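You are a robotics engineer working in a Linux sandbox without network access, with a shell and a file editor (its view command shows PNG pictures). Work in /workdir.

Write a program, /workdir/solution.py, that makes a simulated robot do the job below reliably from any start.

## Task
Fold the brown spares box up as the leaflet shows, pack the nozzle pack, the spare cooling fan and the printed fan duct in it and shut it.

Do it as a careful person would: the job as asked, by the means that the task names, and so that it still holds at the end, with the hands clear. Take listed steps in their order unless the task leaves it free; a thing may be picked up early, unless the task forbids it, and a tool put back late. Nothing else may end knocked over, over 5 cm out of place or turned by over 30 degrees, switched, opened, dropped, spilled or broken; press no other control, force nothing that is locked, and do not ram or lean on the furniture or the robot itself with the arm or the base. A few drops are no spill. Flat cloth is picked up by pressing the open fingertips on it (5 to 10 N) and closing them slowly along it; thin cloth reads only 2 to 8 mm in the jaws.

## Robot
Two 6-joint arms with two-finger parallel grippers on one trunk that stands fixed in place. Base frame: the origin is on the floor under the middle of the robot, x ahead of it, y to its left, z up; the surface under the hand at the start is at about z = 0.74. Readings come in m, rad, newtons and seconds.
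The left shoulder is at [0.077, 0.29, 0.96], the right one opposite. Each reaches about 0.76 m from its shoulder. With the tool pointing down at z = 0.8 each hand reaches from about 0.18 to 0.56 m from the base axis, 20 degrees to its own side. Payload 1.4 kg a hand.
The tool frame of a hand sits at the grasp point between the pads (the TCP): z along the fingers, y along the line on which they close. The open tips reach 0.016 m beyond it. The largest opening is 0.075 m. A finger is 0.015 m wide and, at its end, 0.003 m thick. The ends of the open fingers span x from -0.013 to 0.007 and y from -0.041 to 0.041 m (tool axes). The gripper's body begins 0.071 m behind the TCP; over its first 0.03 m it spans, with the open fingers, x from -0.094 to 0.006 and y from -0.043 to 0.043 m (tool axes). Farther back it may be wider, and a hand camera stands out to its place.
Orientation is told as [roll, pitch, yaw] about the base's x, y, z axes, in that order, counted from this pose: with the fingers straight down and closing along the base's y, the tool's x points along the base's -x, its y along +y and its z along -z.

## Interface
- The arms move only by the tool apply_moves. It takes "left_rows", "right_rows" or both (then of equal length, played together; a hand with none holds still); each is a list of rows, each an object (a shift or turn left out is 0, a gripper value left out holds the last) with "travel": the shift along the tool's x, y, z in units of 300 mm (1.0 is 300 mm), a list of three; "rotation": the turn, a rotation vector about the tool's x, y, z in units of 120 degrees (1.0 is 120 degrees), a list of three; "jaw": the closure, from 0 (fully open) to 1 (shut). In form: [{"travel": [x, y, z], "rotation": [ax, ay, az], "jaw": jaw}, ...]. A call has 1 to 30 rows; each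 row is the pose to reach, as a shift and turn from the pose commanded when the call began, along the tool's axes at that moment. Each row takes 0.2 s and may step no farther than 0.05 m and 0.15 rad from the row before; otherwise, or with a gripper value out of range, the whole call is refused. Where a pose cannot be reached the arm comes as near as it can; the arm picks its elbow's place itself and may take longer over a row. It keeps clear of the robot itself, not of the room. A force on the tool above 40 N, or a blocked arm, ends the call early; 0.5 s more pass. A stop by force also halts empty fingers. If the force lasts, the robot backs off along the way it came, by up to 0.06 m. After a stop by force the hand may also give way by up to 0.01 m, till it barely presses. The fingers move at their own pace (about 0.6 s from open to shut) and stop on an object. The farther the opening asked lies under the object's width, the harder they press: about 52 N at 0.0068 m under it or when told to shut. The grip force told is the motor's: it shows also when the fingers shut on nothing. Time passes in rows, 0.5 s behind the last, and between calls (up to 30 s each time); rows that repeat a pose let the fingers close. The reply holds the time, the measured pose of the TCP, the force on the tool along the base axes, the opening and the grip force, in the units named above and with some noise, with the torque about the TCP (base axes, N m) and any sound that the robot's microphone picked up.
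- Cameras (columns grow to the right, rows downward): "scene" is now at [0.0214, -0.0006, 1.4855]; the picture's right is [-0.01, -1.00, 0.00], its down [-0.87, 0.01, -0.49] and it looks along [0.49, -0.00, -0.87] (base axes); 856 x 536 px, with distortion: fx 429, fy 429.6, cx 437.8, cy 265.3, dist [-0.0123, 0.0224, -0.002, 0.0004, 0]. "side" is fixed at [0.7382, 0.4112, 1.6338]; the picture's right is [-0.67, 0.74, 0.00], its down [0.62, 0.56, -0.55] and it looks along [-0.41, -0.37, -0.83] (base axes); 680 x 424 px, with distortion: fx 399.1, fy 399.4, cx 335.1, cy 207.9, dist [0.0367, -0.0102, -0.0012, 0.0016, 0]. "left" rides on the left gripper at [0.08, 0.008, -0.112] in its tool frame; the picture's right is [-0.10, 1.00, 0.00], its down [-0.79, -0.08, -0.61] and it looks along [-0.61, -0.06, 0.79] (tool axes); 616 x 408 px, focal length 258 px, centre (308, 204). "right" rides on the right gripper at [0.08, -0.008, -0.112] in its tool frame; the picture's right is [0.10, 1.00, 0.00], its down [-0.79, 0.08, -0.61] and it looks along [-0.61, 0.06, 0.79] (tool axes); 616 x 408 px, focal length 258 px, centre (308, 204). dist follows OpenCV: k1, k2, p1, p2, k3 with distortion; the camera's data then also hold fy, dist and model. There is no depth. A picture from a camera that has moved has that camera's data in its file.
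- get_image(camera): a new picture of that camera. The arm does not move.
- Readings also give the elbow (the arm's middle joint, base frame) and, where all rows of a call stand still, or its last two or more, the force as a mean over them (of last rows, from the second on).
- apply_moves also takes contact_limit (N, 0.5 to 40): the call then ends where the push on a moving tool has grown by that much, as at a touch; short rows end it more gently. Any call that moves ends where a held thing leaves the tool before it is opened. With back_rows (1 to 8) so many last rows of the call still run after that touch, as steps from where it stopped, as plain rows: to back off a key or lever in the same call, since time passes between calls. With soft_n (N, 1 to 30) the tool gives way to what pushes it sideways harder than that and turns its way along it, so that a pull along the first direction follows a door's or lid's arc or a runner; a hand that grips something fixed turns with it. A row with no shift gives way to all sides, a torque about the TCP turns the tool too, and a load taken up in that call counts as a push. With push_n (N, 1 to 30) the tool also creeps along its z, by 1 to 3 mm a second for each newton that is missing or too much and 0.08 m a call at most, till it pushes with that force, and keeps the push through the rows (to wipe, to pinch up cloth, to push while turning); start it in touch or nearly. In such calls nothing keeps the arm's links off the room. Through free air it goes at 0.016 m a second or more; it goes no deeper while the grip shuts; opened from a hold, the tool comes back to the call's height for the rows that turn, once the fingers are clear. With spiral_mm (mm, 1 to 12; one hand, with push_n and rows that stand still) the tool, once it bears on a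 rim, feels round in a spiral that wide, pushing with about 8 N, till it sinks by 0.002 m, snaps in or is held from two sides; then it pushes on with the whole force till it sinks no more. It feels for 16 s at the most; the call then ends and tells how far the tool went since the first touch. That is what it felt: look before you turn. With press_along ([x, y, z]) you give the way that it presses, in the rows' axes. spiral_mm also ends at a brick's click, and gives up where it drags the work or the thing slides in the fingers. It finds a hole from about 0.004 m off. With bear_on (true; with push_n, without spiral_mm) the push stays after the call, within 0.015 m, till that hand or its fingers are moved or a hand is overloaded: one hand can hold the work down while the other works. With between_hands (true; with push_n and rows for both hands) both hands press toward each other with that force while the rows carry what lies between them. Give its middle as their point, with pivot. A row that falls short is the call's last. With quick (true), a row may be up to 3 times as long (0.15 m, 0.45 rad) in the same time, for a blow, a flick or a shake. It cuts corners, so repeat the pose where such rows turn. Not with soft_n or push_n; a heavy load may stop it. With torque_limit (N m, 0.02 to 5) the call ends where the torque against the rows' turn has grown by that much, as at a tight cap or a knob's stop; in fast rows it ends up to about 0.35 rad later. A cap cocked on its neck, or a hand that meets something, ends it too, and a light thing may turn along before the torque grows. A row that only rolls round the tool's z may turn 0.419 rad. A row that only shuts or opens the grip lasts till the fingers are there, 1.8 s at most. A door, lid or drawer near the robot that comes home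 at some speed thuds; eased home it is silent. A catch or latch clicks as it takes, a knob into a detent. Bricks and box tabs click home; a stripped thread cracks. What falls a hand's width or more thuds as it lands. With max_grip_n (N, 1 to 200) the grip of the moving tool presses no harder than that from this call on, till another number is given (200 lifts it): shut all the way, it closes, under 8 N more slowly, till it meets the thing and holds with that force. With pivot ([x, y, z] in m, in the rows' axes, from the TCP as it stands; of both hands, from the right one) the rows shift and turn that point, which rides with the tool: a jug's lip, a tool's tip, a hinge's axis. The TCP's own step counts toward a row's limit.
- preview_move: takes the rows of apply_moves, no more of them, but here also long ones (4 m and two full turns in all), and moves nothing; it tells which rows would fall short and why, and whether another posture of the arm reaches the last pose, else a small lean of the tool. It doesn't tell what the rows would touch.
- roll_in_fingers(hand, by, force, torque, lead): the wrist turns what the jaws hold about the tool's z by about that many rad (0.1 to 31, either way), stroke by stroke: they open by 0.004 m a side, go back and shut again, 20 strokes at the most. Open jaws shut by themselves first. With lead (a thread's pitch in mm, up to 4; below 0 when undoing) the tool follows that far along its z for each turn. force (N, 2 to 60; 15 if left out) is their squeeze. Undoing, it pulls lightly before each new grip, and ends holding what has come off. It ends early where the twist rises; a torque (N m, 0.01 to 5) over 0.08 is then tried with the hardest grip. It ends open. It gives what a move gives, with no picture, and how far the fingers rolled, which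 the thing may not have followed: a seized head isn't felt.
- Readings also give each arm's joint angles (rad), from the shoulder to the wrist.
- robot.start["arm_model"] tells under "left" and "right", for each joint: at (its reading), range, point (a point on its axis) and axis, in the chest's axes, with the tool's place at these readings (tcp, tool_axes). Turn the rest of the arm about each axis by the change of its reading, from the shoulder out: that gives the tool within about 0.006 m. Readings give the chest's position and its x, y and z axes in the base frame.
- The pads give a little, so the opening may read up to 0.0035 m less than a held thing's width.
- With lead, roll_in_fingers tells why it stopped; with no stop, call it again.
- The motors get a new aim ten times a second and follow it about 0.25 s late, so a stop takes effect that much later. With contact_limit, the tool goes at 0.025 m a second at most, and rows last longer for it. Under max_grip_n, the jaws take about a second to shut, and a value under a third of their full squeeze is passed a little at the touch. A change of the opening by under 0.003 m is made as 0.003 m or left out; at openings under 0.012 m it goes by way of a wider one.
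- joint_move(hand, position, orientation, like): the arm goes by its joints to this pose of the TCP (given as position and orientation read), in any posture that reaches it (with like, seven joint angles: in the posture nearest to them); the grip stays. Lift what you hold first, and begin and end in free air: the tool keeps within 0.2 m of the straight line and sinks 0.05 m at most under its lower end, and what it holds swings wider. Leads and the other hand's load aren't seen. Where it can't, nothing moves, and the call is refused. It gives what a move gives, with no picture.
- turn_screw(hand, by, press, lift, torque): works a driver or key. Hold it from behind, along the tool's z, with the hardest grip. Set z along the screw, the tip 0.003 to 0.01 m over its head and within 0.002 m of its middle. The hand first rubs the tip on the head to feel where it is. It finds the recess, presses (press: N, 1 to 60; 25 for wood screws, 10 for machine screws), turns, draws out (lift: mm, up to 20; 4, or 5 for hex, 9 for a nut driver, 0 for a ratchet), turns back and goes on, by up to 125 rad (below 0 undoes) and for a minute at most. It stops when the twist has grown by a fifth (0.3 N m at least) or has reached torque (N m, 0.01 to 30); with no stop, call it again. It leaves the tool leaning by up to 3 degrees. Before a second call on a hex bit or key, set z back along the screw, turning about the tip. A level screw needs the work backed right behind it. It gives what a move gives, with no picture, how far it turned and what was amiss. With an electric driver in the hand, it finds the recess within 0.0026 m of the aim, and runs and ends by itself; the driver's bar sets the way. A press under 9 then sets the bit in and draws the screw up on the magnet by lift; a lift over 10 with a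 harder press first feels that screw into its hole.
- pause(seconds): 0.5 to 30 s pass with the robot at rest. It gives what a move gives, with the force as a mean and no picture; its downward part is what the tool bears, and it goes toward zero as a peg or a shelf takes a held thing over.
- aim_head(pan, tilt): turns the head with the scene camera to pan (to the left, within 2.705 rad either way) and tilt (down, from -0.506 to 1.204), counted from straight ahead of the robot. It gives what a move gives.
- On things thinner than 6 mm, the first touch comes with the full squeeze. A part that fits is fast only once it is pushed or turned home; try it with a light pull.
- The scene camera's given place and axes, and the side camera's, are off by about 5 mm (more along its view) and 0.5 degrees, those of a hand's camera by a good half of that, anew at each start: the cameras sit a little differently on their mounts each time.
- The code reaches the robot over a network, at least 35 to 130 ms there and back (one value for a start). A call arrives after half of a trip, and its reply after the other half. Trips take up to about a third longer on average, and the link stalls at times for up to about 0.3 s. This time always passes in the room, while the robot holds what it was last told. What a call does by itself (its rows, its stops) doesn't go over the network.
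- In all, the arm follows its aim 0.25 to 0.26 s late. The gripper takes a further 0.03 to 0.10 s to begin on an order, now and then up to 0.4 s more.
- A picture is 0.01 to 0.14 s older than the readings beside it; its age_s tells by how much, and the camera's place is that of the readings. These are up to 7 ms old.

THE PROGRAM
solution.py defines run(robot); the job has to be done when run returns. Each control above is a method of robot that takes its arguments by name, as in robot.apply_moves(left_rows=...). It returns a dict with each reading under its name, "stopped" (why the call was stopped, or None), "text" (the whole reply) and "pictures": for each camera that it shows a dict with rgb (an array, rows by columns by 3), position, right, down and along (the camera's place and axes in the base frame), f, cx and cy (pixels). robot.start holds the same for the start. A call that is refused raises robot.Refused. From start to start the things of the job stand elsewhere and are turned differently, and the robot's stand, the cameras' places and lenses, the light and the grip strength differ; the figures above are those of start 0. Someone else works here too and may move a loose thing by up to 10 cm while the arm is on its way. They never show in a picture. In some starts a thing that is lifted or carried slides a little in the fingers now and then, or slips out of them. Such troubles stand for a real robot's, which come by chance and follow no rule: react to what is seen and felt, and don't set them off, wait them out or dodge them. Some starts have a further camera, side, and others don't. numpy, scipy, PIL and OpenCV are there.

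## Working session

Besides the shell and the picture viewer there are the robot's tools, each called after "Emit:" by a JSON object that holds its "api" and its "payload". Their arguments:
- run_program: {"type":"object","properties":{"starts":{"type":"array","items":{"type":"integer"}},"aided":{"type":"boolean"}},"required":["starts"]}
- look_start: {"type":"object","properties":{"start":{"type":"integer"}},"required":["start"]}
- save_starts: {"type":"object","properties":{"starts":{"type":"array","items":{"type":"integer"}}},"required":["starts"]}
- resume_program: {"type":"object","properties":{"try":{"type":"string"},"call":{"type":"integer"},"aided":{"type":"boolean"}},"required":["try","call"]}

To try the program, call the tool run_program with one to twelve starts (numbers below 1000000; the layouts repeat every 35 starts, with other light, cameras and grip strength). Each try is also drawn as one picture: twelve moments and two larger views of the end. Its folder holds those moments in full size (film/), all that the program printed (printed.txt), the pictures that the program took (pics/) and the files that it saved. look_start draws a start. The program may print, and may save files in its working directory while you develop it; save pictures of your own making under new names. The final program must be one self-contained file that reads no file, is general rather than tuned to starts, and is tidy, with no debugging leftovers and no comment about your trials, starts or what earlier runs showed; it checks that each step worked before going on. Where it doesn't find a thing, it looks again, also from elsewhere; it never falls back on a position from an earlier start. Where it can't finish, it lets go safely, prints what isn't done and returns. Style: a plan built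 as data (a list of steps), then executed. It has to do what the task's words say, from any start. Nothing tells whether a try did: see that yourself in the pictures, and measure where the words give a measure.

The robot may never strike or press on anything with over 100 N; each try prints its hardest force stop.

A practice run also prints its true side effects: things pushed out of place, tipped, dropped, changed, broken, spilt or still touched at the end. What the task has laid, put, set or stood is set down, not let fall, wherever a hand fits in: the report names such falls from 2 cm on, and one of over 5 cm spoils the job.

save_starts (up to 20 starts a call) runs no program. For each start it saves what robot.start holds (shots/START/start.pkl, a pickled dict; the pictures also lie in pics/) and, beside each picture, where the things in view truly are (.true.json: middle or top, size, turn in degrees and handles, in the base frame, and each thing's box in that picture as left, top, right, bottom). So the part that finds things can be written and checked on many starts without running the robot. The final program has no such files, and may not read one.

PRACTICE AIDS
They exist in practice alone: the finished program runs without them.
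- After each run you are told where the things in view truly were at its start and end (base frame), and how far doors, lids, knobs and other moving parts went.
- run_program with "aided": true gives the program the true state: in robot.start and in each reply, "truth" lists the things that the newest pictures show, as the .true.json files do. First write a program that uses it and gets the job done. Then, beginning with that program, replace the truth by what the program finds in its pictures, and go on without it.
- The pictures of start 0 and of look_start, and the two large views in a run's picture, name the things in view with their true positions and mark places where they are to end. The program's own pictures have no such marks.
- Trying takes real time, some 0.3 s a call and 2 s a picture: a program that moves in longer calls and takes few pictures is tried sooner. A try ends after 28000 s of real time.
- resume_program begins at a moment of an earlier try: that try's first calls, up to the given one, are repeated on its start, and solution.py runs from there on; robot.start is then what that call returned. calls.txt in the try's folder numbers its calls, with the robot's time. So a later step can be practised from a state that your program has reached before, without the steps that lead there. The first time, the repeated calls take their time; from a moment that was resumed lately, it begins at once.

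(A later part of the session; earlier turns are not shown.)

```bash
cd /workdir && sed -n 112,140p src/20_arm.py; cat src/45_room.py src/50_rig.py
```

```text
    def pose(self):
        return self.true_chain(self.q, self.aim)[:2]

    def solve(self, p, R, q, margin=0.03):
        """Readings at which the tool truly has this pose, and what is left to go (m)."""
        foot, tilt = self.points[0], turn(self.errors["foot"][3:])
        p, R = tilt.T @ (p - foot - self.errors["foot"][:3]) + foot, tilt.T @ R
        for _ in range(2):
            slip, last = self.slip(q, q), np.inf
            for _ in range(30):
                here, axes_here, points, axes = self.chain(q + slip)
                error = np.r_[p - here, 0.2 * rotvec(R @ axes_here.T)]
                left = norm(error)
                if left < 5e-5 or abs(last - left) < 1e-5:
                    break
                J = self.jacobian(here, points, axes) * np.array([1, 1, 1, 0.2, 0.2, 0.2])[:, None]
                step = np.linalg.solve(J.T @ J + 5e-5 * np.eye(6), J.T @ error)
                step *= min(1, 0.4 / abs(step).max())
                q, last = np.clip(q + step, self.limits[0] + margin, self.limits[1] - margin), left
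            if left > 0.01:
                break
        return q, left

    def straining(self, q, point, force, torque):
        """How far beyond q to aim so that the tool exerts this force at point, and this torque."""
        _, _, points, axes = self.true_chain(q)
        return self.jacobian(point, points, axes).T @ np.r_[force, torque] * (1 / SERVO + USUAL_FLEX)

    def stiffness(self, point):
# ---------------------------------------------------------------- keeping clear

def hand_balls():
    """Balls that fill the hand: centre with the jaws shut, side that it opens to, radius."""
    rows = []
    for depth in (0.0015, 0.007, 0.013, 0.020, 0.027, 0.035, 0.044, 0.054, 0.064, 0.074):
        r = np.interp(depth, (0, 0.026, 0.046, 0.066), (0.003, 0.007, 0.015, 0.024)) / 2
        for x in np.linspace(0.007 - r, r - 0.005 - 0.93 * depth, 2 + int(depth / 0.016)):
            rows += [(x, side * r, REACH - depth, side, r) for side in (-1, 1)]
    rows += [(x, y, -0.087, 0, 0.017) for x in (-0.079, -0.056, -0.032, -0.009) for y in (-0.03, 0, 0.03)]
    rows += [(-0.044, 0, -0.115, 0, 0.033), (-0.044, 0, -0.15, 0, 0.033)]
    rows += [(0.08, 0, -0.112, 0, 0.022), (0.045, 0, -0.122, 0, 0.012), (0.015, 0, -0.122, 0, 0.012)]
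    rows = np.array(rows)
    return rows[:, :3], rows[:, 3], rows[:, 4]


HAND_BALLS, HAND_SIDES, HAND_RADII = hand_balls()
RADII = np.r_[HAND_RADII, 0.036, 0.036, np.full(9, 0.045)]
FINGER_BALLS = np.r_[HAND_SIDES != 0, np.zeros(11, bool)]


def balls(arm, q, gap):
    """Centres of the balls that fill hand and arm."""
    p, R, at, axes = arm.true_chain(q)
    hand = (HAND_BALLS + np.outer(HAND_SIDES, Y) * gap / 2) @ R.T + p
    return np.vstack([hand, at[4], at[4] + 0.025 * axes[4], np.linspace(at[3], at[2], 6),
                      np.linspace(at[2], at[1], 5)[1:4]])


def block_distance(points, middle, axes, half):
    beyond = abs((points - middle) @ axes) - half
    return norm(np.maximum(beyond, 0)) + np.minimum(beyond.max(-1), 0)


PLATFORM = np.array([-0.06, 0, 0.86]), np.eye(3), np.array([0.2, 0.42, 0.03])
LEAFLET_SIZE, LEAFLET_LEAN = np.array([0.006, 0.42, 0.297]), 30


def leaflet_block(x, y, yaw):
    """The leaflet, from the middle of its foot."""
    axes = about(Z, yaw) @ about(Y, LEAFLET_LEAN)
    return np.array([x, y, TABLE]) + axes[:, 2] * LEAFLET_SIZE[2] / 2, axes, LEAFLET_SIZE / 2


class Room:
    """What the arms have to keep clear of."""

    def __init__(self, arms):
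        self.arms, self.blocks = arms, {"platform": PLATFORM}
        self.dice = np.random.default_rng(0)

    def clearance(self, hand, q, gap, box=None, other=None):
        """Least room round the arm; without a box, the fingers may touch the table."""
        points = balls(self.arms[hand], q, gap)
        room = points[:, 2] - TABLE + (FINGER_BALLS if box is None else 0)
        for block in self.blocks.values():
            room = np.minimum(room, block_distance(points, *block))
        if box is not None:
            room = np.minimum(room, box.distance(points))
        if other is not None:
            room = np.minimum(room, (norm(points[:, None] - other) - RADII).min(1) - 0.015)
        return (room - RADII).min()

    def route(self, hand, first, last, gap, box, other, margin=0.025):
        """Postures that lead from first to last through free air."""
        arm = self.arms[hand]
        ends = [self.clearance(hand, q, gap, box, other) - 0.002 for q in (first, last)]

        def free(a, b):
            for share in self.dice.permutation(np.linspace(0, 1, int(abs(b - a).max() / 0.03) + 2)):
                q = a + (b - a) * share
                wanted = min(margin, *(room + 0.03 * abs(q - end).max() for room, end in zip(ends, (first, last))))
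                if self.clearance(hand, q, gap, box, other) < wanted:
                    return False
            return True

        def raised(q, lift):
            p, R = arm.true_chain(q)[:2]
            return arm.solve(p + lift, R, q)[0]

        if free(first, last):
            return [last]
        for attempt in range(60):
            lifts = Z * (0.04 + 0.02 * min(attempt, 6)) + self.dice.normal(size=(2, 3)) * 0.05 * (attempt > 4)
            a, b = raised(first, lifts[0]), raised(last, lifts[1])
            middle = raised((a + b) / 2, Z * 0.05 + self.dice.normal(size=3) * 0.06) if attempt > 15 else (a + b) / 2
            if free(first, a) and free(b, last) and free(a, middle) and free(middle, b):
                return [a, middle, b, last]
        raise Setback(f"the {hand} arm finds no free way")

    def hides(self, eye, points):
        """Which points an arm hides from the eye."""
        hidden = np.zeros(len(points), bool)
        length = norm(points - eye)
        rays = (points - eye) / length[:, None]
        for arm in self.arms.values():
            centres = balls(arm, arm.q, arm.gap) - eye
            ahead = rays @ centres.T
            inside = norm(centres) ** 2 - ahead ** 2 < (1.2 * RADII + 0.004) ** 2
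            hidden |= (inside & (ahead > RADII) & (ahead < length[:, None]) & (norm(centres) > 1.6 * RADII)
                       & (norm(centres) > 0.045)).any(1)
        return hidden


# ---------------------------------------------------------------- moving

class Pose:
    """A pose of the tool, told by the tip of one finger (-1, 1) or the middle between the tips (0)."""

    def __init__(self, tip, R, gap=OPEN, finger=0, force=(0, 0, 0), torque=(0, 0, 0)):
        self.tip, self.R, self.gap, self.finger = np.array(tip, float), R, gap, finger
        self.force, self.torque = np.array(force, float), np.array(torque, float)

    @property
    def point(self):
        return np.array([0.001, self.finger * max(self.gap, 0) / 2, REACH])

    @property
    def p(self):
        return self.tip - self.R @ self.point

    def changed(self, shift=(0, 0, 0), **changes):
        return Pose(**{**vars(self), "tip": self.tip + shift, **changes})

    def by(self, finger):
        """The same pose, told by another finger."""
        return self.changed(self.R[:, 1] * (finger - self.finger) * self.gap / 2, finger=finger)

    def toward(self, other, share):
        start = vars(self.by(other.finger))
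        blend = {key: start[key] + (value - start[key]) * share for key, value in vars(other).items() if key != "R"}
        return Pose(R=self.R @ turn(rotvec(self.R.T @ other.R) * share), **blend)


def tool_axes(fingers, camera=None, closing=None):
    """Tool axes from the fingers' direction and roughly where the camera sits or the jaws close."""
    z = unit(fingers)
    y = unit(np.cross(z, camera)) if closing is None else unit(closing - z * (z @ closing))
    return np.column_stack([np.cross(y, z), y, z])


DOWN = tool_axes(-Z, camera=-X)


class Rig:
    """The robot, moved by joint paths and by true poses."""

    def __init__(self, robot):
        self.robot = robot
        self.arms = {hand: Arm(hand, robot.start) for hand in HANDS}
        self.belief, self.room = Belief(self.arms), Room(self.arms)
        self.goal = {hand: self.here(hand) for hand in HANDS}
        self.heard = ""

    @property
    def box(self):
        return self.belief.box

    def here(self, hand):
        arm = self.arms[hand]
        p, R = arm.pose()
        return Pose(p + R @ (0.001, 0, REACH), R, arm.gap)

    def take(self, reply):
        for arm in self.arms.values():
            arm.read(reply)
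        self.heard += " ".join(line for line in reply["text"].splitlines() if line.startswith("heard"))
        return reply

    def play(self, paths, **options):
        """Run through joint paths {hand: [(readings, gap), ...]}, a row for each entry."""
        while any(paths.values()):
            paths = {hand: self.paced(hand, path) for hand, path in paths.items()}
            count = max(len(path) for path in paths.values())
            paths = {hand: path + path[-1:] * (count - len(path)) for hand, path in paths.items()}
            rows = {hand + "_rows": self.arms[hand].rows(path[:30]) for hand, path in paths.items()}
            reply = self.take(self.robot.apply_moves(**rows, **options))
            why = reply["stopped"] or ("out of reach" if "short by" in reply["text"] else None)
            if why:
                for hand in paths:
                    self.arms[hand].aim_here()
                    self.arms[hand].adrift = True
                    self.goal[hand] = self.here(hand)
                raise (Slipped if "left the tool" in why else Setback)("a move ended early: " + why)
            paths = {hand: path[30:] for hand, path in paths.items()}

    def paced(self, hand, path):
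        """The path with rows put in wherever a step would be too long."""
        arm, out = self.arms[hand], []
        last, last_pose = arm.wanted, arm.chain(arm.wanted)
        for q, gap in path:
            p, R = arm.chain(q)[:2]
            count = int(max(norm(p - last_pose[0]) / 0.036, norm(rotvec(last_pose[1].T @ R)) / 0.11,
                            abs(q - last).max() / 0.14)) + 1
            out += [(last + (q - last) * k / count, gap) for k in range(1, count + 1)]
            last, last_pose = q, (p, R)
        return out

    def joint_path(self, hand, poses):
        arm, path = self.arms[hand], []
        q = arm.q
        for pose in poses:
            q, short = arm.solve(pose.p, pose.R, q)
            if short > 0.004:
                raise Setback(f"the {hand} arm does not reach")
            aim = q + arm.straining(q, pose.tip, pose.force, pose.torque)
            path.append((np.clip(aim, arm.limits[0] + 0.01, arm.limits[1] - 0.01), pose.gap))
        return path

    def follow(self, step=0.008, squeeze=200, bite=0.0, **routes):
        """Take each hand through its poses in straight lines, by about step (m) a row.

        The jaws aim bite (m) under the poses' gap, and press with squeeze (N) at most.
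        """
        routes = {hand: [self.goal[hand]] + (r if isinstance(r, list) else [r]) for hand, r in routes.items()}
        legs = max(len(r) for r in routes.values())
        routes = {hand: r + r[-1:] * (legs - len(r)) for hand, r in routes.items()}
        dense = {hand: [] for hand in routes}
        for k in range(legs - 1):
            count = int(max(max(norm(a.p - b.p), 0.06 * norm(rotvec(a.R.T @ b.R)), abs(a.gap - b.gap) / 2,
                                norm(a.force - b.force) * step / 4) / step
                            for a, b in (r[k:k + 2] for r in routes.values()))) + 1
            for hand, r in routes.items():
                dense[hand] += [r[k].toward(r[k + 1], (j + 1) / count) for j in range(count)]
        paths = {hand: self.joint_path(hand, poses) for hand, poses in dense.items()}
        self.goal.update({hand: r[-1] for hand, r in routes.items()})
        self.play({hand: [(q, gap - bite) for q, gap in path] for hand, path in paths.items()}, max_grip_n=squeeze)

    def insist(self, hand, pose, most, step=0.005, **grip):
        """Go to the pose against a resistance of up to `most` N; returns how far it is missed."""
        force = self.goal[hand].force
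        for _ in range(4):
            self.follow(step, **grip, **{hand: pose.changed(force=force)})
            miss = pose.tip - self.here(hand).by(pose.finger).tip
            if norm(miss) < 0.002 or norm(force) > 0.99 * most:
                break
            force = force + 0.8 * self.arms[hand].stiffness(pose.tip) @ miss
            force *= min(1, most / norm(force))
        return miss

    def wait(self, seconds):
        self.take(self.robot.pause(seconds=seconds))

    def swing(self, hand, postures, gap):
        """Go by the joints through these postures."""
        path, last = [], self.arms[hand].wanted
        for q in postures:
            count = int(abs(q - last).max() / 0.1) + 1
            path += [(last + (q - last) * k / count, gap) for k in range(1, count + 1)]
            last = q
        self.play({hand: path})
        self.goal[hand] = self.here(hand)

    def other_balls(self, hand):
        other = self.arms[OTHER[hand]]
        return balls(other, other.q, other.gap)

    def posture(self, hand, pose):
        """Readings that reach the pose, or None."""
        arm = self.arms[hand]
        bearing = np.arctan2(*(pose.p - arm.points[0])[1::-1])
        for seed in (arm.q, arm.facing(bearing)):
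            q, short = arm.solve(pose.p, pose.R, seed)
            if short < 0.001:
                return q
        return None

    def rehearse(self, hand, poses, touching=NAMES):
        """Postures for as many of the poses as the arm can go through, and its least margin up to each.

        The hand may touch the panels named in touching, and those that lie flat.
        """
        arm, q = self.arms[hand], self.posture(hand, poses[0])
        postures, margins, touching = [], [1.0], [*touching, *self.box.flat()]
        for pose in poses if q is not None else ():
            before = q
            q, short = arm.solve(pose.p, pose.R, q)
            margin = min((q - arm.limits[0]).min(), (arm.limits[1] - q).min(), (q[2] - 0.15) / 2,
                         30 * self.room.clearance(hand, q, pose.gap),
                         0.06 + 20 * (self.box.distance(balls(arm, q, pose.gap), touching) - RADII).min())
            if short > 0.001 or abs(q - before).max() > 1.2 or margin < 0.06:
                break
            postures.append(q)
            margins.append(min(margin, margins[-1]))
        return postures, margins[1:]

    def ease(self, hand, poses, touching=NAMES):
        """The least margin with which an arm goes through all these poses, 0 if it cannot."""
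        postures, margins = self.rehearse(hand, poses, touching)
        return margins[-1] if len(postures) == len(poses) else 0.0

    def go(self, hand, pose):
        """Bring the hand to the pose through free air."""
        q = self.posture(hand, pose)
        if q is None:
            raise Setback(f"the {hand} arm does not reach")
        self.go_to_posture(hand, q, pose.gap)
        self.goal[hand] = pose

    def go_to_posture(self, hand, q, gap):
        arm = self.arms[hand]
        way = self.room.route(hand, arm.wanted, q, max(gap, arm.gap), self.box, self.other_balls(hand))
        self.swing(hand, way, gap)
        if arm.adrift:
            p, R = arm.aim_pose
            angles = Rotation.from_matrix(R @ np.diag([-1.0, 1.0, -1.0])).as_euler("xyz")
            self.take(self.robot.joint_move(hand=hand, position=p.tolist(), orientation=angles.tolist(),
                                            like=np.insert(arm.aim, 2, 0).tolist()))
            arm.adrift = False

    def look(self, name, guesses=(lambda: None,)):
        return self.belief.see_best(self.picture(name), name, guesses, self.room.hides)

    def gauge(self, hand, name, low, high):
        """Look how far a crease stands, which is somewhere from low to high."""
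        angles = np.linspace(high, low, int((high - low) / 18) + 2)
        self.look(hand, [partial(self.belief.expect, 8, **{name: angle}) for angle in angles])
        return self.box[name]

    def picture(self, name):
        camera = Camera(self.robot.get_image(camera=name)["pictures"][name])
        if name in HANDS:
            arm = self.arms[name]
            R = camera.R @ arm.eye_axes.T
            p, _, points, axes = arm.chain(arm.q)
            crept = np.r_[camera.p - R @ arm.eye - arm.told[0], rotvec(R @ arm.told[1].T)]
            arm.q = arm.q + np.linalg.lstsq(arm.jacobian(p, points, axes), crept, rcond=0.02)[0]
            arm.told = camera.p - R @ arm.eye, R
            self.belief.fade_play(name)
        self.belief.set_camera(camera, name)
        return camera
```

```bash
cd /workdir && cat src/60_fold.py
```

```text
# ---------------------------------------------------------------- folding

SETTING = 10          # seconds for which a crease is held bent


def rest_angle(peak):
    """Where a crease springs back to after it was held at this angle."""
    return max(0.0, 0.61 * peak - 2.3)


def peak_for(rest):
    return (rest + 2.3) / 0.61


def pinch_course(length, start, inset, most_lean, peak):
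    """Panel angle, lean of the hand and gap (degrees, mm) while a panel is pinched up.

    One fingertip presses on the card inset mm inside the crease. The other finger takes the panel's edge, and
    the hand leans over so that the edge need not slide on it until the panel is steep enough to do so.
    """
    def edge(angle):
        return np.array([inset + length * cos(angle) + 1.4 * sin(angle), length * sin(angle) - 1.4 * cos(angle) - 1.4])

    course, height = [], max(edge(start)[1], 0)
    for angle in np.arange(start, peak + 2, 2.0):
        corner = edge(angle)
        lean = np.degrees(np.arctan2(corner[1], corner[0]) - np.arcsin(min(1, height / norm(corner))))
        if lean > most_lean and angle - most_lean < 42:
            break
        lean = min(max([lean, min(angle - 55, 30)] + [row[1] for row in course[-1:]]), most_lean)
        closing = np.array([cos(lean), sin(lean)])
        if corner @ closing < 4:
            break
        across = (inset * sin(angle) + 1.4 + 1.4 * cos(angle)) / sin(angle - lean) if angle > 90 + lean else np.inf
        course.append((angle, lean, across if angle > 90 + lean else corner @ closing))
    return course


def held(box, name, spot, heading, flip, gap=0.0):
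    """The hand with a panel between its pads: tips at spot, fingers toward heading (mm and degrees, lying flat)."""
    axes = box.turns[INDEX[name]]
    R = tool_axes(axes @ (cos(heading), sin(heading), 0), closing=flip * axes[:, 2])
    return Pose(box.at(*spot, 0, on=name) + 0.006 * R[:, 0], R, gap)


class Folder(Rig):
    """Folds single creases."""

    def plan_pinch(self, hand, name, length, start, insets, peak, places, leans):
        """The way of pinching that gets the panel farthest: inset, place along the crease, finger, pitch, lean."""
        ways, touching = [], moved_by(name)
        for inset, along, inner, pitch in product(insets, places, (1, -1), (0, -15, -30)):
            crease = Crease(self.box, name, along)
            for lean in leans:
                course = pinch_course(length, start, inset, lean, peak)
                rows = course[:-1:8] + course[-1:]
                ease = self.ease(hand, [self.pinch_pose(crease, inset, inner, pitch, row) for row in rows], touching)
                if ease:
                    score = min(course[-1][0], peak) + 40 * min(ease, 0.3) - abs(pitch) / 5 - abs(along) / 20
                    ways.append((score - abs(inset - insets[0]) / 3, inset, along, inner, pitch, lean))
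                    break
        if not ways:
            raise Setback(f"the {hand} arm does not reach the {name}")
        return max(ways)[1:]

    @staticmethod
    def pinch_pose(crease, inset, inner, pitch, row, press=0.0, share=0.0):
        _, lean, gap = row
        force = -press * crease.up
        return Pose(crease.at(-inset, 0, 1.4), crease.astride(90 + lean, inner, pitch), min(gap / 1000, OPEN), inner,
                    force, np.cross(crease.way(lean) * share * gap / 1000, force))

    def pinch(self, hand, name, length, peak, insets, places=(0,), steepest=60):
        """One stroke that bends a panel up from card that lies on the table; returns the angle reached."""
        start = max(0.0, self.box[name])
        leans = [lean for lean in (60, 50, 45, 40, 35, 30, 25, 20) if lean <= min(steepest, 45 if start < 9 else 60)]
        inset, along, inner, pitch, lean = self.plan_pinch(hand, name, length, start, insets, peak, places, leans)
        course = pinch_course(length, start, inset, lean, peak)
        log('  pinch',name,f'start {start:.0f} inset {inset:.0f}',along,inner,pitch,lean,np.round(course[-1]))

        def pose(row, *load):
            return self.pinch_pose(crease, inset, inner, pitch, row, *load)

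        def extent(box):
            corners = np.vstack([box.corners(n) for n in moved_by(name) if abs(AXIS[INDEX[n]] @ AXIS[INDEX[name]]) > 0.5])
            return ((corners - crease.origin) @ np.column_stack([crease.out, crease.up])).max(0) * 1000

        crease = Crease(self.box, name, along)
        width, height = extent(self.box)
        wide = (*course[0][:2], max(course[0][2], inset + width) + 12)
        aside = crease.out * max(0, wide[2] - 75) / 1000
        over = crease.up * (height + 22) / 1000 + aside
        self.go(hand, pose(wide).changed(over))
        self.look(hand)
        crease = Crease(self.box, name, along)
        flat = 0.2 * (start < 9)
        self.follow(0.005, **{hand: [pose(wide).changed(over), pose(wide).changed(0.005 * crease.up + aside),
                                     pose(wide).changed(0.003 * crease.up), pose(wide).changed(-0.001 * crease.up),
                                     pose(wide, 22, 1.5 * flat)]})
        self.follow(0.002, 10, 0.006, **{hand: [pose(course[0], 22, flat)] * 3})
        trace('bite',self,hand)
        rest, lean = rest_angle(course[-1][0]), course[-1][1]
        width, height = extent(self.box.folded(**{name: rest}))
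        loose = (rest, 0.4 * lean, min(74, inset + max(width, 0) + 14))
        away = pose(loose).changed(crease.up * (max(height, length) + 15) / 1000)
        try:
            self.follow(0.006, 10, 0.005, **{hand: [pose(row, 22) for row in course[2:-1:3] + course[-1:]]})
            trace('bent',self,hand)
            self.wait(SETTING)
            self.follow(**{hand: [pose((0, lean, course[-1][2] + 6), 15), pose(loose, 12), pose(loose), away]})
        except Slipped:
            self.follow(**{hand: [self.goal[hand].by(inner).changed(0.004 * crease.up, gap=OPEN), away.changed(0.01 * Z, gap=OPEN)]})
        trace('off',self,hand)
        self.belief.loosen(0.006, 2)
        return course[-1][0]

    def raise_panel(self, hand, name, length, rest, inside=(3, 45), beyond=10, **options):
        for _ in range(6):
            start = max(0.0, self.box[name])
            inset = inside[0] if start < 9 else np.clip(63 - length * cos(start), *inside)
            insets = [inset] + [inset - less for less in (8, 16) if inset - less > inside[0]]
            peak = self.pinch(hand, name, length, peak_for(rest) + beyond, insets, **options)
            if self.gauge(hand, name, start, max(start, rest_angle(peak - 0.8 * beyond))) > rest - 6:
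                return
        raise Setback(f"the {name} does not stay up")

    def plan_bend(self, hand, name, spots, headings, start, peak):
        """The grip on a panel's faces that turns it farthest, its angles and the arm's postures."""
        ways = []
        for spot, heading, flip in product(spots, headings, (1, -1)):
            for first in (start, start + 12, start + 24):
                angles = np.linspace(first, peak, int((peak - first) / 8) + 2)
                poses = [held(self.box.folded(**{name: a}), name, spot, heading, flip, CARD) for a in angles]
                postures, margins = self.rehearse(hand, poses, moved_by(name))
                if postures:
                    score = angles[len(postures) - 1] + 20 * min(margins[-1], 0.3) - (first - start) / 4
                    ways.append((score - abs(heading - headings[0]) / 5, -len(ways), (spot, heading, flip),
                                 angles[:len(postures)], postures))
                    break
        if not ways:
            raise Setback(f"the {hand} arm does not reach the {name}")
        return max(ways)[2:]

    def bend(self, hand, name, spots, headings, peak, bearing=None, **meanwhile):
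        """Grip a panel by its faces and turn it about its crease; returns the angle reached.

        The hand leans on the table through the card at the point bearing (mm, box frame), so that the box stays.
        """
        grip, angles, postures = self.plan_bend(hand, name, spots, headings, self.box[name], peak)
        log('  bend',name,fm(np.hstack(grip)),np.round(angles[[0,-1]]))

        def pose(angle, gap=0.0, back=0.0, **others):
            there = held(self.box.folded(**{name: angle}, **others), name, *grip, gap)
            return there.changed(-back * there.R[:, 2])

        def leaning(angle):
            there, force = pose(angle, **meanwhile), -Z * np.interp(angle, (0, 120), (4, 10)) * (bearing is not None)
            return there.changed(force=force, torque=np.cross(self.box.at(*bearing or Z) - there.tip, force))

        wide = 0.024 + (angles[0] - self.box[name]) / 900
        self.go(hand, pose(angles[0], wide, 0.035))
        self.look(hand)
        self.follow(0.005, **{hand: [pose(angles[0], wide, 0.03), pose(angles[0], wide)]})
        self.follow(0.004, **{hand: [pose(angles[0])] * 3})
        trace('grip',self,hand)
        for part in np.array_split(angles,4):
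            self.follow(**{hand: [leaning(angle) for angle in part]})
            trace('bent',self,hand)
        self.wait(SETTING)
        rest = max(rest_angle(angles[-1]), angles[0])
        self.follow(**{hand: [leaning(angle) for angle in np.linspace(angles[-1], rest, 6)] + [pose(rest, **meanwhile)]})
        trace('back',self,hand)
        self.follow(**{hand: [pose(rest, 0.024, **meanwhile)] * 3 + [pose(rest, 0.024, 0.035, **meanwhile)]})
        trace('off',self,hand)
        self.belief.loosen(0.008, 3)
        return angles[-1]

    def fold_ear(self, hand, name, rest):
        side = "side" + name[-1]
        sx, sy = np.sign(PIVOT[INDEX[name], :2])
        headings = [90 + 90 * sx + pitch for pitch in (0, 15, -15, 30, -30)]
        for _ in range(3):
            start = self.box[name]
            peak = self.bend(hand, name, [(sx * 117, sy * 106)], headings, peak_for(rest), (sx * 80, sy * 40, 0),
                             **{side: 88})
            self.belief.expect(2, **{side: self.box[side]})
            if self.gauge(hand, name, start, max(start, rest_angle(peak))) > rest - 7:
                return
        raise Setback(f"the {name} does not stay in")

    def pin(self, hand, spots, push=12, leans=(15, 0), others=(), boxes=()):
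        """Hold the box down with shut fingertips on one of these spots (mm), leaning toward the lid by one of leans.

        The hand stays clear of the other arm in the postures others, and of the box as it will be in boxes.
        """
        others = [balls(self.arms[OTHER[hand]], q, 0.04) for q in others] + [self.other_balls(hand)]

        def pose(spot, yaw, lean, pitch):
            return Pose(self.box.at(*spot), self.box.R @ about(X, -lean) @ about(Z, yaw) @ about(Y, pitch) @ DOWN, 0.0)

        def worth(way):
            there = pose(*way)
            postures, margins = self.rehearse(hand, [there], ())
            if not postures:
                return -1
            points = balls(self.arms[hand], postures[0], 0.0)
            aloof = norm(points - there.tip) > 0.02
            room = min([self.room.clearance(hand, postures[0], 0.0, other=other) for other in others]
                       + [(box.distance(points) - RADII)[aloof].min() + 0.01 for box in boxes])
            return min(margins[0], 0.3) + 15 * min(room, 0.02) + way[3] / 300 - abs(way[2] - leans[0]) / 300 - abs(way[1]) / 1500

        way = max(product(spots, (0, 45, -45, 180, 135, -135), leans, (0, -15, -30)), key=worth)
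        log('  pin',way,worth(way))
        if worth(way) < 0:
            raise Setback(f"the {hand} hand finds no place to hold the box down")
        self.go(hand, pose(*way).changed(0.04 * Z))
        self.look(hand)
        there = pose(*way)
        self.follow(0.005, **{hand: [there.changed(0.015 * Z), there.changed(-0.002 * Z), there.changed(force=-push * Z)]})
        trace('pinned',self,hand)

    def unpin(self, hand):
        there = self.goal[hand].changed(force=(0, 0, 0))
        self.follow(0.005, **{hand: [there, there.changed(0.04 * Z)]})

    def staple(self, hand):
        """Push the front wall upright with one finger, roll its inner wall down with the other and squeeze them."""
        wall, inner = self.box["front"], self.box["inner"]

        def poses(finger, lean, pitch):
            crease, out = Crease(self.box, "front", -15), []
            for w in (wall - 10, wall, 65, 77, 89):
                tilt, over = np.interp(w, (53, 89), (38, 28)), np.interp(w, (53, 89), (0.008, 0.012))
                R, tip = crease.astride(90 - tilt, finger, pitch), crease.at(55.6, w, -1.4) - over * crease.way(max(w, 90 - tilt))
                out.append(Pose(tip, R, 0.034, -finger))
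            for t, i, reach, tilt, gap, inward, down in ((0, 112, 29, 28, 0.035, 2, 2), (0, 128, 33, (28 + lean) / 2, 0.034, 1, 5),
                                                         (20, 132, 36, lean, 0.023, 0, 7)):
                tip = self.box.folded(front=89, top=t, inner=i).at(-15, -124.7 - reach, -1.4, on="inner")
                R = crease.astride(90 - tilt, finger, pitch)
                out.append(Pose(tip, R, gap, finger, self.box.R @ (0, inward, -down)))
            out.append(Pose(crease.at(18, 90, 3), R, 0.008, force=-4 * Z))
            return [out[0].changed(0.06 * Z)] + out

        way = max(product((1, -1), (0, 10, 20), (-45, -35)),
                  key=lambda w: min(self.ease(hand, poses(*w)), 0.3) - w[1] / 100)
        log('  staple',way,self.ease(hand, poses(*way)))
        self.go(hand, poses(*way)[0].changed(gap=0.05))
        self.look(hand)
        stroke = poses(*way)
        self.follow(**{hand: stroke[:2]})
        for pose in stroke[2:-4]:
            self.insist(hand, pose, 4, 0.003)
            trace('wall '+fm(self.box.R.T@self.goal[hand].force,1,1),self,hand)
        self.follow(0.002, **{hand: stroke[-4:-2]})
        trace('tuck',self,hand)
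        self.wait(1)
        self.follow(0.002, **{hand: stroke[-2:]})
        trace('close',self,hand)
        self.follow(0.003, bite=0.009, **{hand: [stroke[-1]] * 3})
        self.wait(3)
        trace('squeeze',self,hand)
        self.unpin(OTHER[hand])
        loose = stroke[-1].changed(-0.004 * Z, gap=0.014, force=(0, 0, 0))
        self.follow(0.002, **{hand: [self.here(hand).changed(gap=0.014), loose]})
        trace('loose',self,hand)
        mark(self,'loose')

    def press_ridge(self, hand):
        """Press the top of the roll down with the slanted edge of the shut fingers."""
        other = self.other_balls(hand)

        def pose(along, heading, lean):
            toward = self.box.R @ (cos(heading), sin(heading), 0)
            R = tool_axes(-Z * cos(lean) - toward * sin(lean), camera=-toward)
            return Pose(self.box.at(along, -63.5, 54) , R, 0.0)

        def worth(way):
            postures, margins = self.rehearse(hand, [pose(*way)], ("front", "top", "inner", "fearL", "fearR"))
            if not postures:
                return -1
            room = self.room.clearance(hand, postures[0], 0.0, other=other)
            return min(margins[0], 0.3) + 10 * min(room, 0.03)

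        way = max(product((70, 55), range(50, 131, 20), (22,)), key=worth)
        log('  press',way,worth(way))
        there = pose(*way)
        back = there.changed(0.025 * Z + 0.04 * self.box.R[:, 1])
        self.go(hand, back)
        self.look(hand)
        there = pose(*way)
        self.follow(0.004, **{hand: [there.changed(0.012 * Z), there.changed(-0.002 * Z)]})
        holder, self.heard = OTHER[hand], ""

        def press(push):
            self.follow(0.003, **{hand: there.changed(-0.003 * Z, force=-push * Z)})
            self.wait(2)
            trace('press %d' % push,self,'lr')

        def close(gap):
            self.follow(0.002, **{holder: [self.goal[holder].changed(gap=gap)] * 5})

        press(20)
        close(0.0103)
        for push in (25, 29, 33):
            press(push)
            if "click" in self.heard:
                break
        close(0.016)
        press(30)
        self.follow(0.003, **{hand: [there, there.changed(0.012 * Z), back]})
        free = self.here(holder).changed(gap=0.03)
        self.follow(0.004, **{holder: [free] * 3 + [free.changed(0.06 * Z)]})
        trace('off',self,'lr')
        self.belief.expect(1.5, front=90, top=90, inner=90, sideL=90, sideR=90, fearL=90, fearR=90)

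    def lift_lid(self, hand):
        """Lift the lid by its flap, so that the back wall's crease gives and a finger finds room behind the lid."""
        flap = self.box["flap"]

        def stages(steepest):
            ways = np.linspace((self.box["back"], self.box["lid"]), (steepest - flap + 6, 6), 6)
            return [self.box.folded(back=b, lid=l, flap=min(flap, steepest - b - l)) for b, l in ways]

        def worth(way):
            steepest, *grip = way
            poses = [held(box, "flap", *grip, CARD) for box in stages(steepest)]
            return min(self.ease(hand, poses, moved_by("back")), 0.25) + steepest / 300 - abs(grip[1] + 90) / 500

        steepest, *grip = way = max(product((125, 115), [(0, 272), (-30, 272)], (-90, -75, -60, -105), (1, -1)), key=worth)
        log('  back',way,worth(way))
        postures = self.rehearse(hand, [held(box, "flap", *grip, CARD) for box in stages(steepest)], moved_by("back"))[0]
        self.pin(OTHER[hand], [(0, -5, 1.4), (30, -10, 1.4), (-30, -10, 1.4)], 12, (-20, -30), postures[-1:])

        def pose(box, gap=0.0, back=0.0):
            there = held(box, "flap", *grip, gap)
            return there.changed(-back * there.R[:, 2])

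        self.go(hand, pose(self.box, 0.024, 0.035))
        self.look(hand)
        way = stages(steepest)
        self.follow(0.005, **{hand: [pose(way[0], 0.024, 0.03), pose(way[0], 0.024)]})
        self.follow(0.004, **{hand: [pose(way[0])] * 3})
        self.follow(**{hand: [pose(box) for box in way[1:]]})
        trace('lift',self,'lr')
        self.wait(SETTING)
        rest = self.box.folded(back=rest_angle(way[-1]["back"]) - 6, lid=0)
        self.follow(**{hand: [pose(way[-2]), pose(rest)]})
        self.follow(**{hand: [pose(rest, 0.045)] * 3 + [pose(rest, 0.045, 0.04)]})
        self.unpin(OTHER[hand])
        trace('off',self,'lr')
        self.belief.expect(6, back=rest["back"], flap=flap)
        self.look(hand)

    def sweep(self, hand, last):
        """Push the lid from behind till the back wall stands and the lid's crease is at the last angle."""
        back, lid = self.box["back"], self.box["lid"]
        course = [(back, lid, 105), ((back + 90) / 2, lid + 3, 100), (88, lid + 8, 80), (90, min(last - 8, 42), 52),
                  (88, last, 46)]

        def poses(finger, pitch):
            out = []
            for k, (b, l, reach) in enumerate(course):
                tip = self.box.folded(back=b, lid=l).at(0, 118.1 + reach, -1.4, on="lid")
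                R = Crease(self.box, "back").astride(np.interp(b + l, (40, 110), (40, 48)), finger, pitch)
                out.append(Pose(tip, R, 0.062 if k < 4 else 0.055, finger))
            behind = out[0].changed(self.box.R @ (0, 0.035, 0))
            return [behind.changed(self.box.R @ (0, 0.02, 0.04)), behind] + out

        way = max(product((1, -1), (0, -15, -30)), key=lambda w: min(self.ease(hand, poses(*w), moved_by("back")), 0.3) + w[1] / 300)
        postures = self.rehearse(hand, poses(*way), moved_by("back"))[0]
        log('  sweep',way,self.ease(hand, poses(*way), moved_by("back")))
        self.pin(OTHER[hand], [(0, -63.5, 52.4)], 10, (-45, -40), postures[-1:], [self.box.folded(back=88, lid=a) for a in (last - 15, last)])
        self.go(hand, poses(*way)[0])
        self.look(hand)
        stroke = poses(*way)
        self.follow(**{hand: stroke[:4]})
        trace('swept',self,'lr')
        for pose in stroke[4:]:
            self.insist(hand, pose, 4)
            trace('swept '+fm(self.box.R.T@self.goal[hand].force,1,1),self,'lr')
        self.belief.expect(2, back=88)
        self.belief.expect(6, lid=last)

    def stand_lid(self, hand):
        self.sweep(hand, 38)
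        self.wait(SETTING)
        here = self.goal[hand].changed(force=(0, 0, 0))
        self.follow(**{hand: here.changed(self.box.R @ (0, 0.13, 0.02))})
        self.unpin(OTHER[hand])
        trace('off',self,'lr')
        self.belief.expect(6, back=47, lid=20)
        self.look(hand)

    def tuck_flap(self, hand):
        """Push the flap's edge in over the front wall with the side of the fingers, and let the other hand shut the lid."""
        pusher = OTHER[hand]
        out, block = self.goal[hand].changed(force=(0, 0, 0)), self.goal[pusher]

        def paddle(y, z, lean):
            return Pose(self.box.at(0, y, z), about(self.box.R[:, 0], lean - 45) @ out.R, 0.0)

        def cradle(lid, forward, down):
            return block.changed(tip=self.box.folded(back=89, lid=lid).at(0, 162, -1.4, on="lid"), force=self.box.R @ (0, -forward, -down))

        self.follow(0.005, **{pusher: cradle(66, 0.5, 2.5)})
        self.follow(0.005, **{hand: [out, out.changed(self.box.R @ (0, -0.03, 0.012)), paddle(-100, 70, 15)]})
        self.look(hand)
        log('  tuck',fm([self.box["lid"],self.box["flap"],self.box['back']]))
        self.follow(0.003, **{hand: paddle(-88, 74, 15)})
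        for y, z, push in ((-72, 68, 1), (-61, 64, 1.5)):
            self.follow(0.003, **{pusher: cradle(66, push, 2.5)})
            self.insist(hand, paddle(y, z, 17), 5, 0.003)
            trace('flap '+fm(self.box.R.T@self.goal[hand].force,1,1),self,'lr')
        force = self.goal[hand].force
        for y, lean, lid, down in ((-60, 20, 74, 3), (-58, 23, 78, 4), (-56, 27, 80, 5), (-55, 30, 80, 6)):
            self.follow(0.002, **{hand: paddle(y, 53, lean).changed(force=force), pusher: cradle(lid, 1.5, down)})
            trace('down',self,'lr')
            self.follow(0.002, **{hand: paddle(y, 63, lean).changed(force=force)})
            trace('up',self,'lr')
        mark(self,'tucked')
        self.follow(0.004, **{hand: paddle(-90, 62, 32), pusher: cradle(88, 0, 6)})
        trace('out',self,'lr')
        self.follow(0.002, **{pusher: cradle(91, 0, 9)})
        trace('home',self,'lr')
        self.wait(SETTING)
        self.follow(0.005, **{pusher: [self.here(pusher), self.here(pusher).changed(self.box.R @ (0, 0.05, 0.03))]})
        trace('off',self,'lr')
```

```bash
cd /workdir && cat exp/_dev.py exp/e0.py exp/e6.py exp/e7.py dev/dry.py tmp/t.py v.sh build.sh
```

```text
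# ================================================================ DEV HARNESS
import os, pickle, time, traceback
TRUTH={'left side':'sideL','right side':'sideR','left front ear':'fearL','right front ear':'fearR','left back ear':'bearL','right back ear':'bearR','front wall':'front','wall top':'top','inner wall':'inner','back wall':'back','lid':'lid','left lid wing':'wingL','right lid wing':'wingR','lid flap':'flap','':'box','nozzle pack':'pack','spare cooling fan':'fan','printed fan duct':'duct'}
def log(*a):
    with open('log.txt','a') as f: print(*a,file=f)
SHOWN={}
def fm(v,k=1,d=0): return ','.join(f'{x*k:.{d}f}' for x in np.ravel(v))
class Spy:
    def __init__(s,robot):
        s.r=robot; s.start=robot.start; s.Refused=robot.Refused; s.n=0; s.truth={}; s.fresh={}; s.note(robot.start); s.t=0; s.hook=None
    def note(s,r):
        s.t=r.get('t',0) or getattr(s,'t',0); s.reply=r
        if 'truth' in r:
            s.fresh={}
            for t in r['truth']:
                n=TRUTH.get(t['name'].replace('brown spares box','').strip())
                if n: s.truth[n]=s.fresh[n]=t
        return r
    def __getattr__(s,name):
        def call(**k):
            s.n+=1; r=s.note(getattr(s.r,name)(**k))
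            ex=[l for l in r.get('text','').split('\n') if l and not l.startswith(('left_','right_','t:','chest','head','left joints','right joints'))]
            if ex and name!='get_image': log('    >>',s.n,' '.join(ex)[:200])
            return r
        return call
def plain(rig):
    B=rig.belief
    return dict(n=rig.robot.n,box=(B.box.p,B.box.R,B.box.angles),scene=B.scene,P=B.P,seen=B.seen_at,blocks=rig.room.blocks,truth=rig.robot.truth,
        arms={h:dict(vars(a)) for h,a in rig.arms.items()},goal={h:dict(vars(g)) for h,g in rig.goal.items()},extra=getattr(rig,'extra',{}))
def mark(rig,name):
    pickle.dump(plain(rig),open(f'mark_{name}.pkl','wb')); log(f'== mark {name} call {rig.robot.n} t={rig.robot.t:.0f}')
def restore(robot,path):
    import glob
    run,name=path.split(':'); d=pickle.load(open(glob.glob(f'/workdir/runs/{run}_*')[0]+f'/mark_{name}.pkl','rb'))
    rig=TOP.__new__(TOP); rig.robot=robot; robot.n=d['n']; robot.truth={**d['truth'],**robot.truth}; rig.arms={}; rig.goal={}
    for h in HANDS:
        a=Arm.__new__(Arm); a.adrift=False; vars(a).update(d['arms'][h]); rig.arms[h]=a
        rig.goal[h]=Pose(**{k:v for k,v in d['goal'][h].items() if k!='point'})
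    B=rig.belief=Belief(rig.arms); B.box=Box(*d['box']); B.scene=d['scene']; B.P=d['P']; B.seen_at=d['seen']
    rig.room=Room(rig.arms); rig.room.blocks=d['blocks']; rig.extra=d['extra']; rig.heard=''
    return rig
def show(rig,tag='',hands=''):
    s=rig.robot; b=rig.box; o=f'{s.n:3d} {tag}'
    for h in hands:
        h={'l':'left','r':'right'}[h]; a=rig.arms[h]; g=rig.goal[h]; me=rig.here(h).by(g.finger)
        o+=f" {h[0]}:{fm(b.R.T@(me.tip-b.p),1e3)} e {fm(b.R.T@(me.tip-g.tip),1e3)} dR {fm(np.degrees(b.R.T@rotvec(me.R@g.R.T)))} F {fm(b.R.T@a.force)} g{a.gap*1e3:.0f}/{a.grip:.0f} |"
    t=s.fresh.get('box')
    if t: o+=f" box {fm(b.R.T@(np.array(t['centre'])-b.p),1e3)} y{t['yaw']-b.yaw:.0f} t{t['tilt']}"
    ch=[(n,t['now']) for n,t in s.fresh.items() if 'now' in t and abs(t['now']-SHOWN.get(n,0))>1.5]; SHOWN.update(ch)
    log(o,' '.join(f"{n}={v:.0f}" for n,v in ch))
def beliefs(rig):
    log('    belief',' '.join(f"{n}={rig.box[n]:.0f}±{rig.belief.spread(n):.0f}" for n in NAMES[1:] if abs(rig.box[n])>.7 or rig.belief.spread(n)>1))
def cheat(rig,spread=2):
    rig.belief.expect(spread,**{n:t['now'] for n,t in rig.robot.fresh.items() if 'now' in t and (abs(t['now'])>.5 or abs(rig.box[n])>.5)})
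def overlay(rig,name,edges,ok):
    im=edges.camera.image.astype(np.uint8)[...,::-1].copy()
    for (u,v),k in zip(edges.uv,ok): cv2.circle(im,(int(u*8),int(v*8)),6,(0,255,0) if k else (0,0,255),-1,cv2.LINE_AA,3)
    os.makedirs('ov',exist_ok=True); cv2.imwrite(f'ov/{rig.robot.n:03d}_{name}.png',im)
def peek(rig,name):
    if name in HANDS: a=rig.box.R.T@(rig.here(name).tip-rig.box.p)
    e,ok=rig.look(name); overlay(rig,name,e,ok)
    d=fm(rig.box.R.T@(rig.here(name).tip-rig.box.p)-a,1e3,1) if name in HANDS else ''
    log(f'    look {rig.robot.n} {name} {ok.sum()}/{len(ok)} {d}')
def snap(rig,name='scene'): rig.robot.get_image(camera=name)
def runner(f,state=None):
    def run(robot):
        spy=Spy(robot); rig=restore(spy,state) if state else TOP(spy)
        try: f(rig)
        except Exception as e:
            log('EXC',repr(e),' < '.join(f'{x.name}:{x.lineno}' for x in traceback.extract_tb(e.__traceback__)[:0:-1])); show(rig,'end','lr'); snap(rig)
    return run
def dev_start(rig):
    """truth-aided start: place the box, calibrate both hands"""
    t=rig.robot.truth['box']; rig.belief.place(*t['centre'][:2],t['yaw'],0.002,0.6)
    rig.room.blocks['leaflet']=(np.array([t['centre'][0]+0.28,t['centre'][1]+.05,TABLE+.13]),np.eye(3),np.array([.08,.22,.135]))
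    for h in HANDS: rig.belief.see_fingers(Camera(rig.robot.start['pictures'][h]),h)
def park(rig,h):
    a=rig.arms[h]; s=1 if h=='left' else -1
    rig.go(h,Pose([0.30,s*0.48,0.98],tool_axes(-Z,camera=np.array([-1,-s*.6,0]))))
def calibrate(rig,h,views):
    for (x,y,z),yaw,tilt in views:
        R=rig.box.R@about(Z,yaw)@about(X,tilt[0])@about(Y,tilt[1])@tool_axes(-Z,camera=-X)
        try: rig.go(h,Pose(rig.box.at(x,y,z),R))
        except Setback as e: log('   skip',e); continue
        peek(rig,h)
def remark(rig):
    rig.room.blocks['leaflet']=leaflet_block(0.569,0.162,8.5)
    for a in rig.arms.values():
        if not hasattr(a,'wanted'): a.wanted=a.aim; a.lead=np.zeros(6)
def trace(tag,rig,hands=''):
    show(rig,tag,hands if hands=="lr" else hands[:1])
_look=Rig.look
def _peek(rig,name,*g):
    if name in HANDS: a=rig.box.R.T@(rig.here(name).tip-rig.box.p)
    e,ok=_look(rig,name,*g); overlay(rig,name,e,ok)
    d=fm(rig.box.R.T@(rig.here(name).tip-rig.box.p)-a,1e3,1) if name in HANDS else ''
    T=rig.robot.fresh
    log(f'    look {rig.robot.n} {name} {ok.sum()}/{len(ok)} {d}',' '.join(f"{n}={rig.box[n]:.0f}/{T[n]['now']:.0f}" for n in NAMES[1:] if n in T and abs(rig.box[n]-T[n]['now'])>3.5))
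    return e,ok
Rig.look=_peek
def peek(rig,name): return rig.look(name)
_wait=Rig.wait
def _w(rig,t):
    _wait(rig,t)
    if getattr(rig,'check_aim',0):
        for h,a in rig.arms.items():
            p,R,pts,ax=a.chain(a.q); J=a.jacobian(p,pts,ax); w=np.r_[a.force,rig.robot.reply[h+'_ft_torque']]
            log('   aim',h,fm(a.aim-a.q,1e3),'est',fm(-J.T@w/SERVO,1e3),'tip err',fm((J@(a.aim-a.q+J.T@w/SERVO))[:3],1e3,1))
Rig.wait=_w
TOP=Folder
def main(rig):
    dev_start(rig)
    park(rig,'right')
    calibrate(rig,'left',[((0,60,150),0,(0,0)),((0,180,90),20,(25,0)),((20,-60,70),-30,(-30,0)),((0,60,60),-80,(0,-15)),((30,200,50),0,(-25,-15))])
    park(rig,'left'); peek(rig,'scene')
    calibrate(rig,'right',[((-20,-80,150),30,(0,-20)),((0,-120,70),50,(25,-10)),((-40,0,70),80,(-25,-20)),((-30,-100,50),0,(20,0)),((-40,-20,60),90,(20,-25))])
    park(rig,'right'); peek(rig,'scene'); show(rig,'','lr'); mark(rig,'cal')
run=runner(main)
def main(rig):
    remark(rig); cheat(rig); rig.check_aim=1
    rig.pin('left',[(0,100),(0,150),(-40,150)],10); trace('pin',rig,'left')
    rig.staple('right'); cheat(rig); rig.press_ridge('left')
    free = rig.goal['right'].changed(gap=0.03,force=(0,0,0),torque=(0,0,0))
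    rig.follow(0.004, right=[free, free.changed(-0.07 * free.R[:, 2])]); trace('off',rig,'right'); cheat(rig); rig.look('right'); mark(rig,'roll')
run=runner(main,'039:front')
def main(rig):
    remark(rig); cheat(rig)
    rig.tuck_flap('right'); [(rig.wait(20), trace('end',rig)) for _ in range(3)]; rig.belief.expect(3,lid=90,flap=90);  park(rig,'left'); park(rig,'right'); rig.look('scene')
run=runner(main,'056:swept')
"""dry run: kinematics only. usage: from dry import *; rig=dry('028:R') or dry(start=5)"""
import sys,pickle,json,glob,shutil,os,time
shutil.copy('/workdir/solution.py','/workdir/tmp/sol.py'); sys.path.insert(0,'/workdir/tmp')
import sol
from sol import *
def _play(self,paths,**k):
    for h,p in paths.items():
        a=self.arms[h]; a.rows(self.paced(h,p)); a.q=a.wanted.copy(); a.aim=a.q.copy(); a.gap=max(p[-1][1],0.002); a.told=a.chain(a.q)[:2]
Rig.play=_play; Rig.look=lambda s,n,g=(lambda:None,):(g[0](),None); Rig.wait=lambda s,t:None
sol.cheat=lambda *a:None; sol.log=lambda *a:print(*a); sol.trace=lambda *a:None; sol.snap=lambda *a:None; sol.mark=lambda *a:None; sol.show=lambda *a:None
def truth(s):
    T={}
    for f in glob.glob(f'/workdir/shots/{s}/pics/*.true.json'):
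        d=json.load(open(f))
        for t in (d if isinstance(d,list) else d.get('things',d)):
            n=TRUTH.get(t['name'].replace('brown spares box','').strip())
            if n: T[n]=t
    return T
def dry(state=None,start=0):
    class R: pass
    R.start=pickle.load(open(f'/workdir/shots/{start}/start.pkl','rb')); R.truth=truth(start); R.fresh={}; R.n=0; R.t=0
    if state: return restore(R,state)
    rig=TOP(R); t=R.truth['box']; rig.belief.place(*t['centre'][:2],t['yaw']); return rig
sys_path=__import__('sys').path; sys_path.insert(0,'dev')
from dry import *
rig=dry(sys.argv[1]); t=time.time(); sol.main(rig); print(time.time()-t)
#!/bin/bash
# v.sh [cols] [scale] [dir]: log + montage of the newest run
d=$(/workdir/last.sh); echo $d; cat $d/log.txt; tail -3 $d/printed.txt
f=$(ls $d/${3:-pics}/*.png 2>/dev/null | grep -v /000_); [ -n "$f" ] && python3 /workdir/dev/mont.py $f -c ${1:-3} -s ${2:-0.8} --crop 180 130 560 400
#!/bin/bash
# build.sh [exp file]: solution.py = src/* (+ dev harness + experiment)
cd /workdir; if [ -n "$1" ]; then cat $(ls src/*.py | grep -v 99_) exp/_dev.py "$1" > solution.py; else cat src/*.py > solution.py; fi
python3 -m py_compile solution.py
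```

```bash
cd /workdir && cat dev/mont.py tmp/top.py && python3 - <<'E'
import cv2,numpy as np
ims=[cv2.imread(f'shots/{s}/pics/000_scene.png') for s in (0,3,18,19,30,34)]
print([i.shape for i in ims])
ims=[cv2.resize(i,(700,438)) for i in ims]
cv2.imwrite('tmp/a.png',np.vstack([np.hstack(ims[i:i+2]) for i in (0,2,4)]))
E
```

```text
import sys,cv2,numpy as np,glob
def mont(files,out,cols=3,scale=1.0,crop=None,rot=False):
    ims=[]
    for f in files:
        im=cv2.imread(f) if isinstance(f,str) else f
        if crop and isinstance(f,str) and ('scene' in f or 'film' in f): im=im[crop[1]:crop[3],crop[0]:crop[2]]
        if rot and isinstance(f,str) and ('left' in f.split('/')[-1] or 'right' in f.split('/')[-1]): im=cv2.rotate(im,cv2.ROTATE_180)
        if ims: 
            s=min(ims[0].shape[1]/im.shape[1],ims[0].shape[0]/im.shape[0]); im=cv2.resize(im,None,fx=s,fy=s,interpolation=cv2.INTER_CUBIC)
            c=np.zeros_like(ims[0]); c[:im.shape[0],:im.shape[1]]=im[:c.shape[0],:c.shape[1]]; im=c
        else: im=cv2.resize(im,None,fx=scale,fy=scale,interpolation=cv2.INTER_CUBIC)
        if isinstance(f,str): cv2.putText(im,f.split('/')[-1][:-4],(5,18),0,.55,(0,255,255),1)
        ims.append(im)
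    while len(ims)%cols: ims.append(np.zeros_like(ims[0]))
    cv2.imwrite(out,np.vstack([np.hstack(ims[i:i+cols]) for i in range(0,len(ims),cols)]))
if __name__=='__main__':
    import argparse
    a=argparse.ArgumentParser(); a.add_argument('f',nargs='+'); a.add_argument('-o',default='/workdir/tmp/a.png'); a.add_argument('-c',type=int,default=3); a.add_argument('-s',type=float,default=1); a.add_argument('--crop',type=int,nargs=4); a.add_argument('-r',action='store_true')
    a=a.parse_args(); mont(a.f,a.o,a.c,a.s,a.crop,a.r)
import sys,pickle; sys.path.insert(0,'tmp')
from sol import *
ims=[]
for s in map(int,sys.argv[1:]):
    st=pickle.load(open(f'shots/{s}/start.pkl','rb')); c=Camera(st['pictures']['scene'])
    xs=np.arange(0.85,0.15,-0.003); ys=np.arange(0.68,-0.48,-0.003)
    P=np.stack(list(np.meshgrid(xs,ys,indexing='ij'))+[np.full((len(xs),len(ys)),TABLE)],-1)
    im=c.colours(c.project(P)).astype(np.uint8)[...,::-1].copy()
    for x in np.arange(.2,.85,.1): cv2.line(im,(0,int((.85-x)/.003)),(8,int((.85-x)/.003)),(0,255,255),1)
    for y in (0,.3,-.3): cv2.line(im,(int((.68-y)/.003),225),(int((.68-y)/.003),235),(0,255,255),1)
    cv2.putText(im,str(s),(12,18),0,.55,(0,255,255),1); ims.append(im)
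while len(ims)%4: ims.append(ims[0]*0)
cv2.imwrite('tmp/a.png',np.vstack([np.hstack(ims[i:i+4]) for i in range(0,len(ims),4)]))
[(536, 856, 3), (536, 856, 3), (536, 856, 3), (536, 856, 3), (536, 856, 3), (536, 856, 3)]
```

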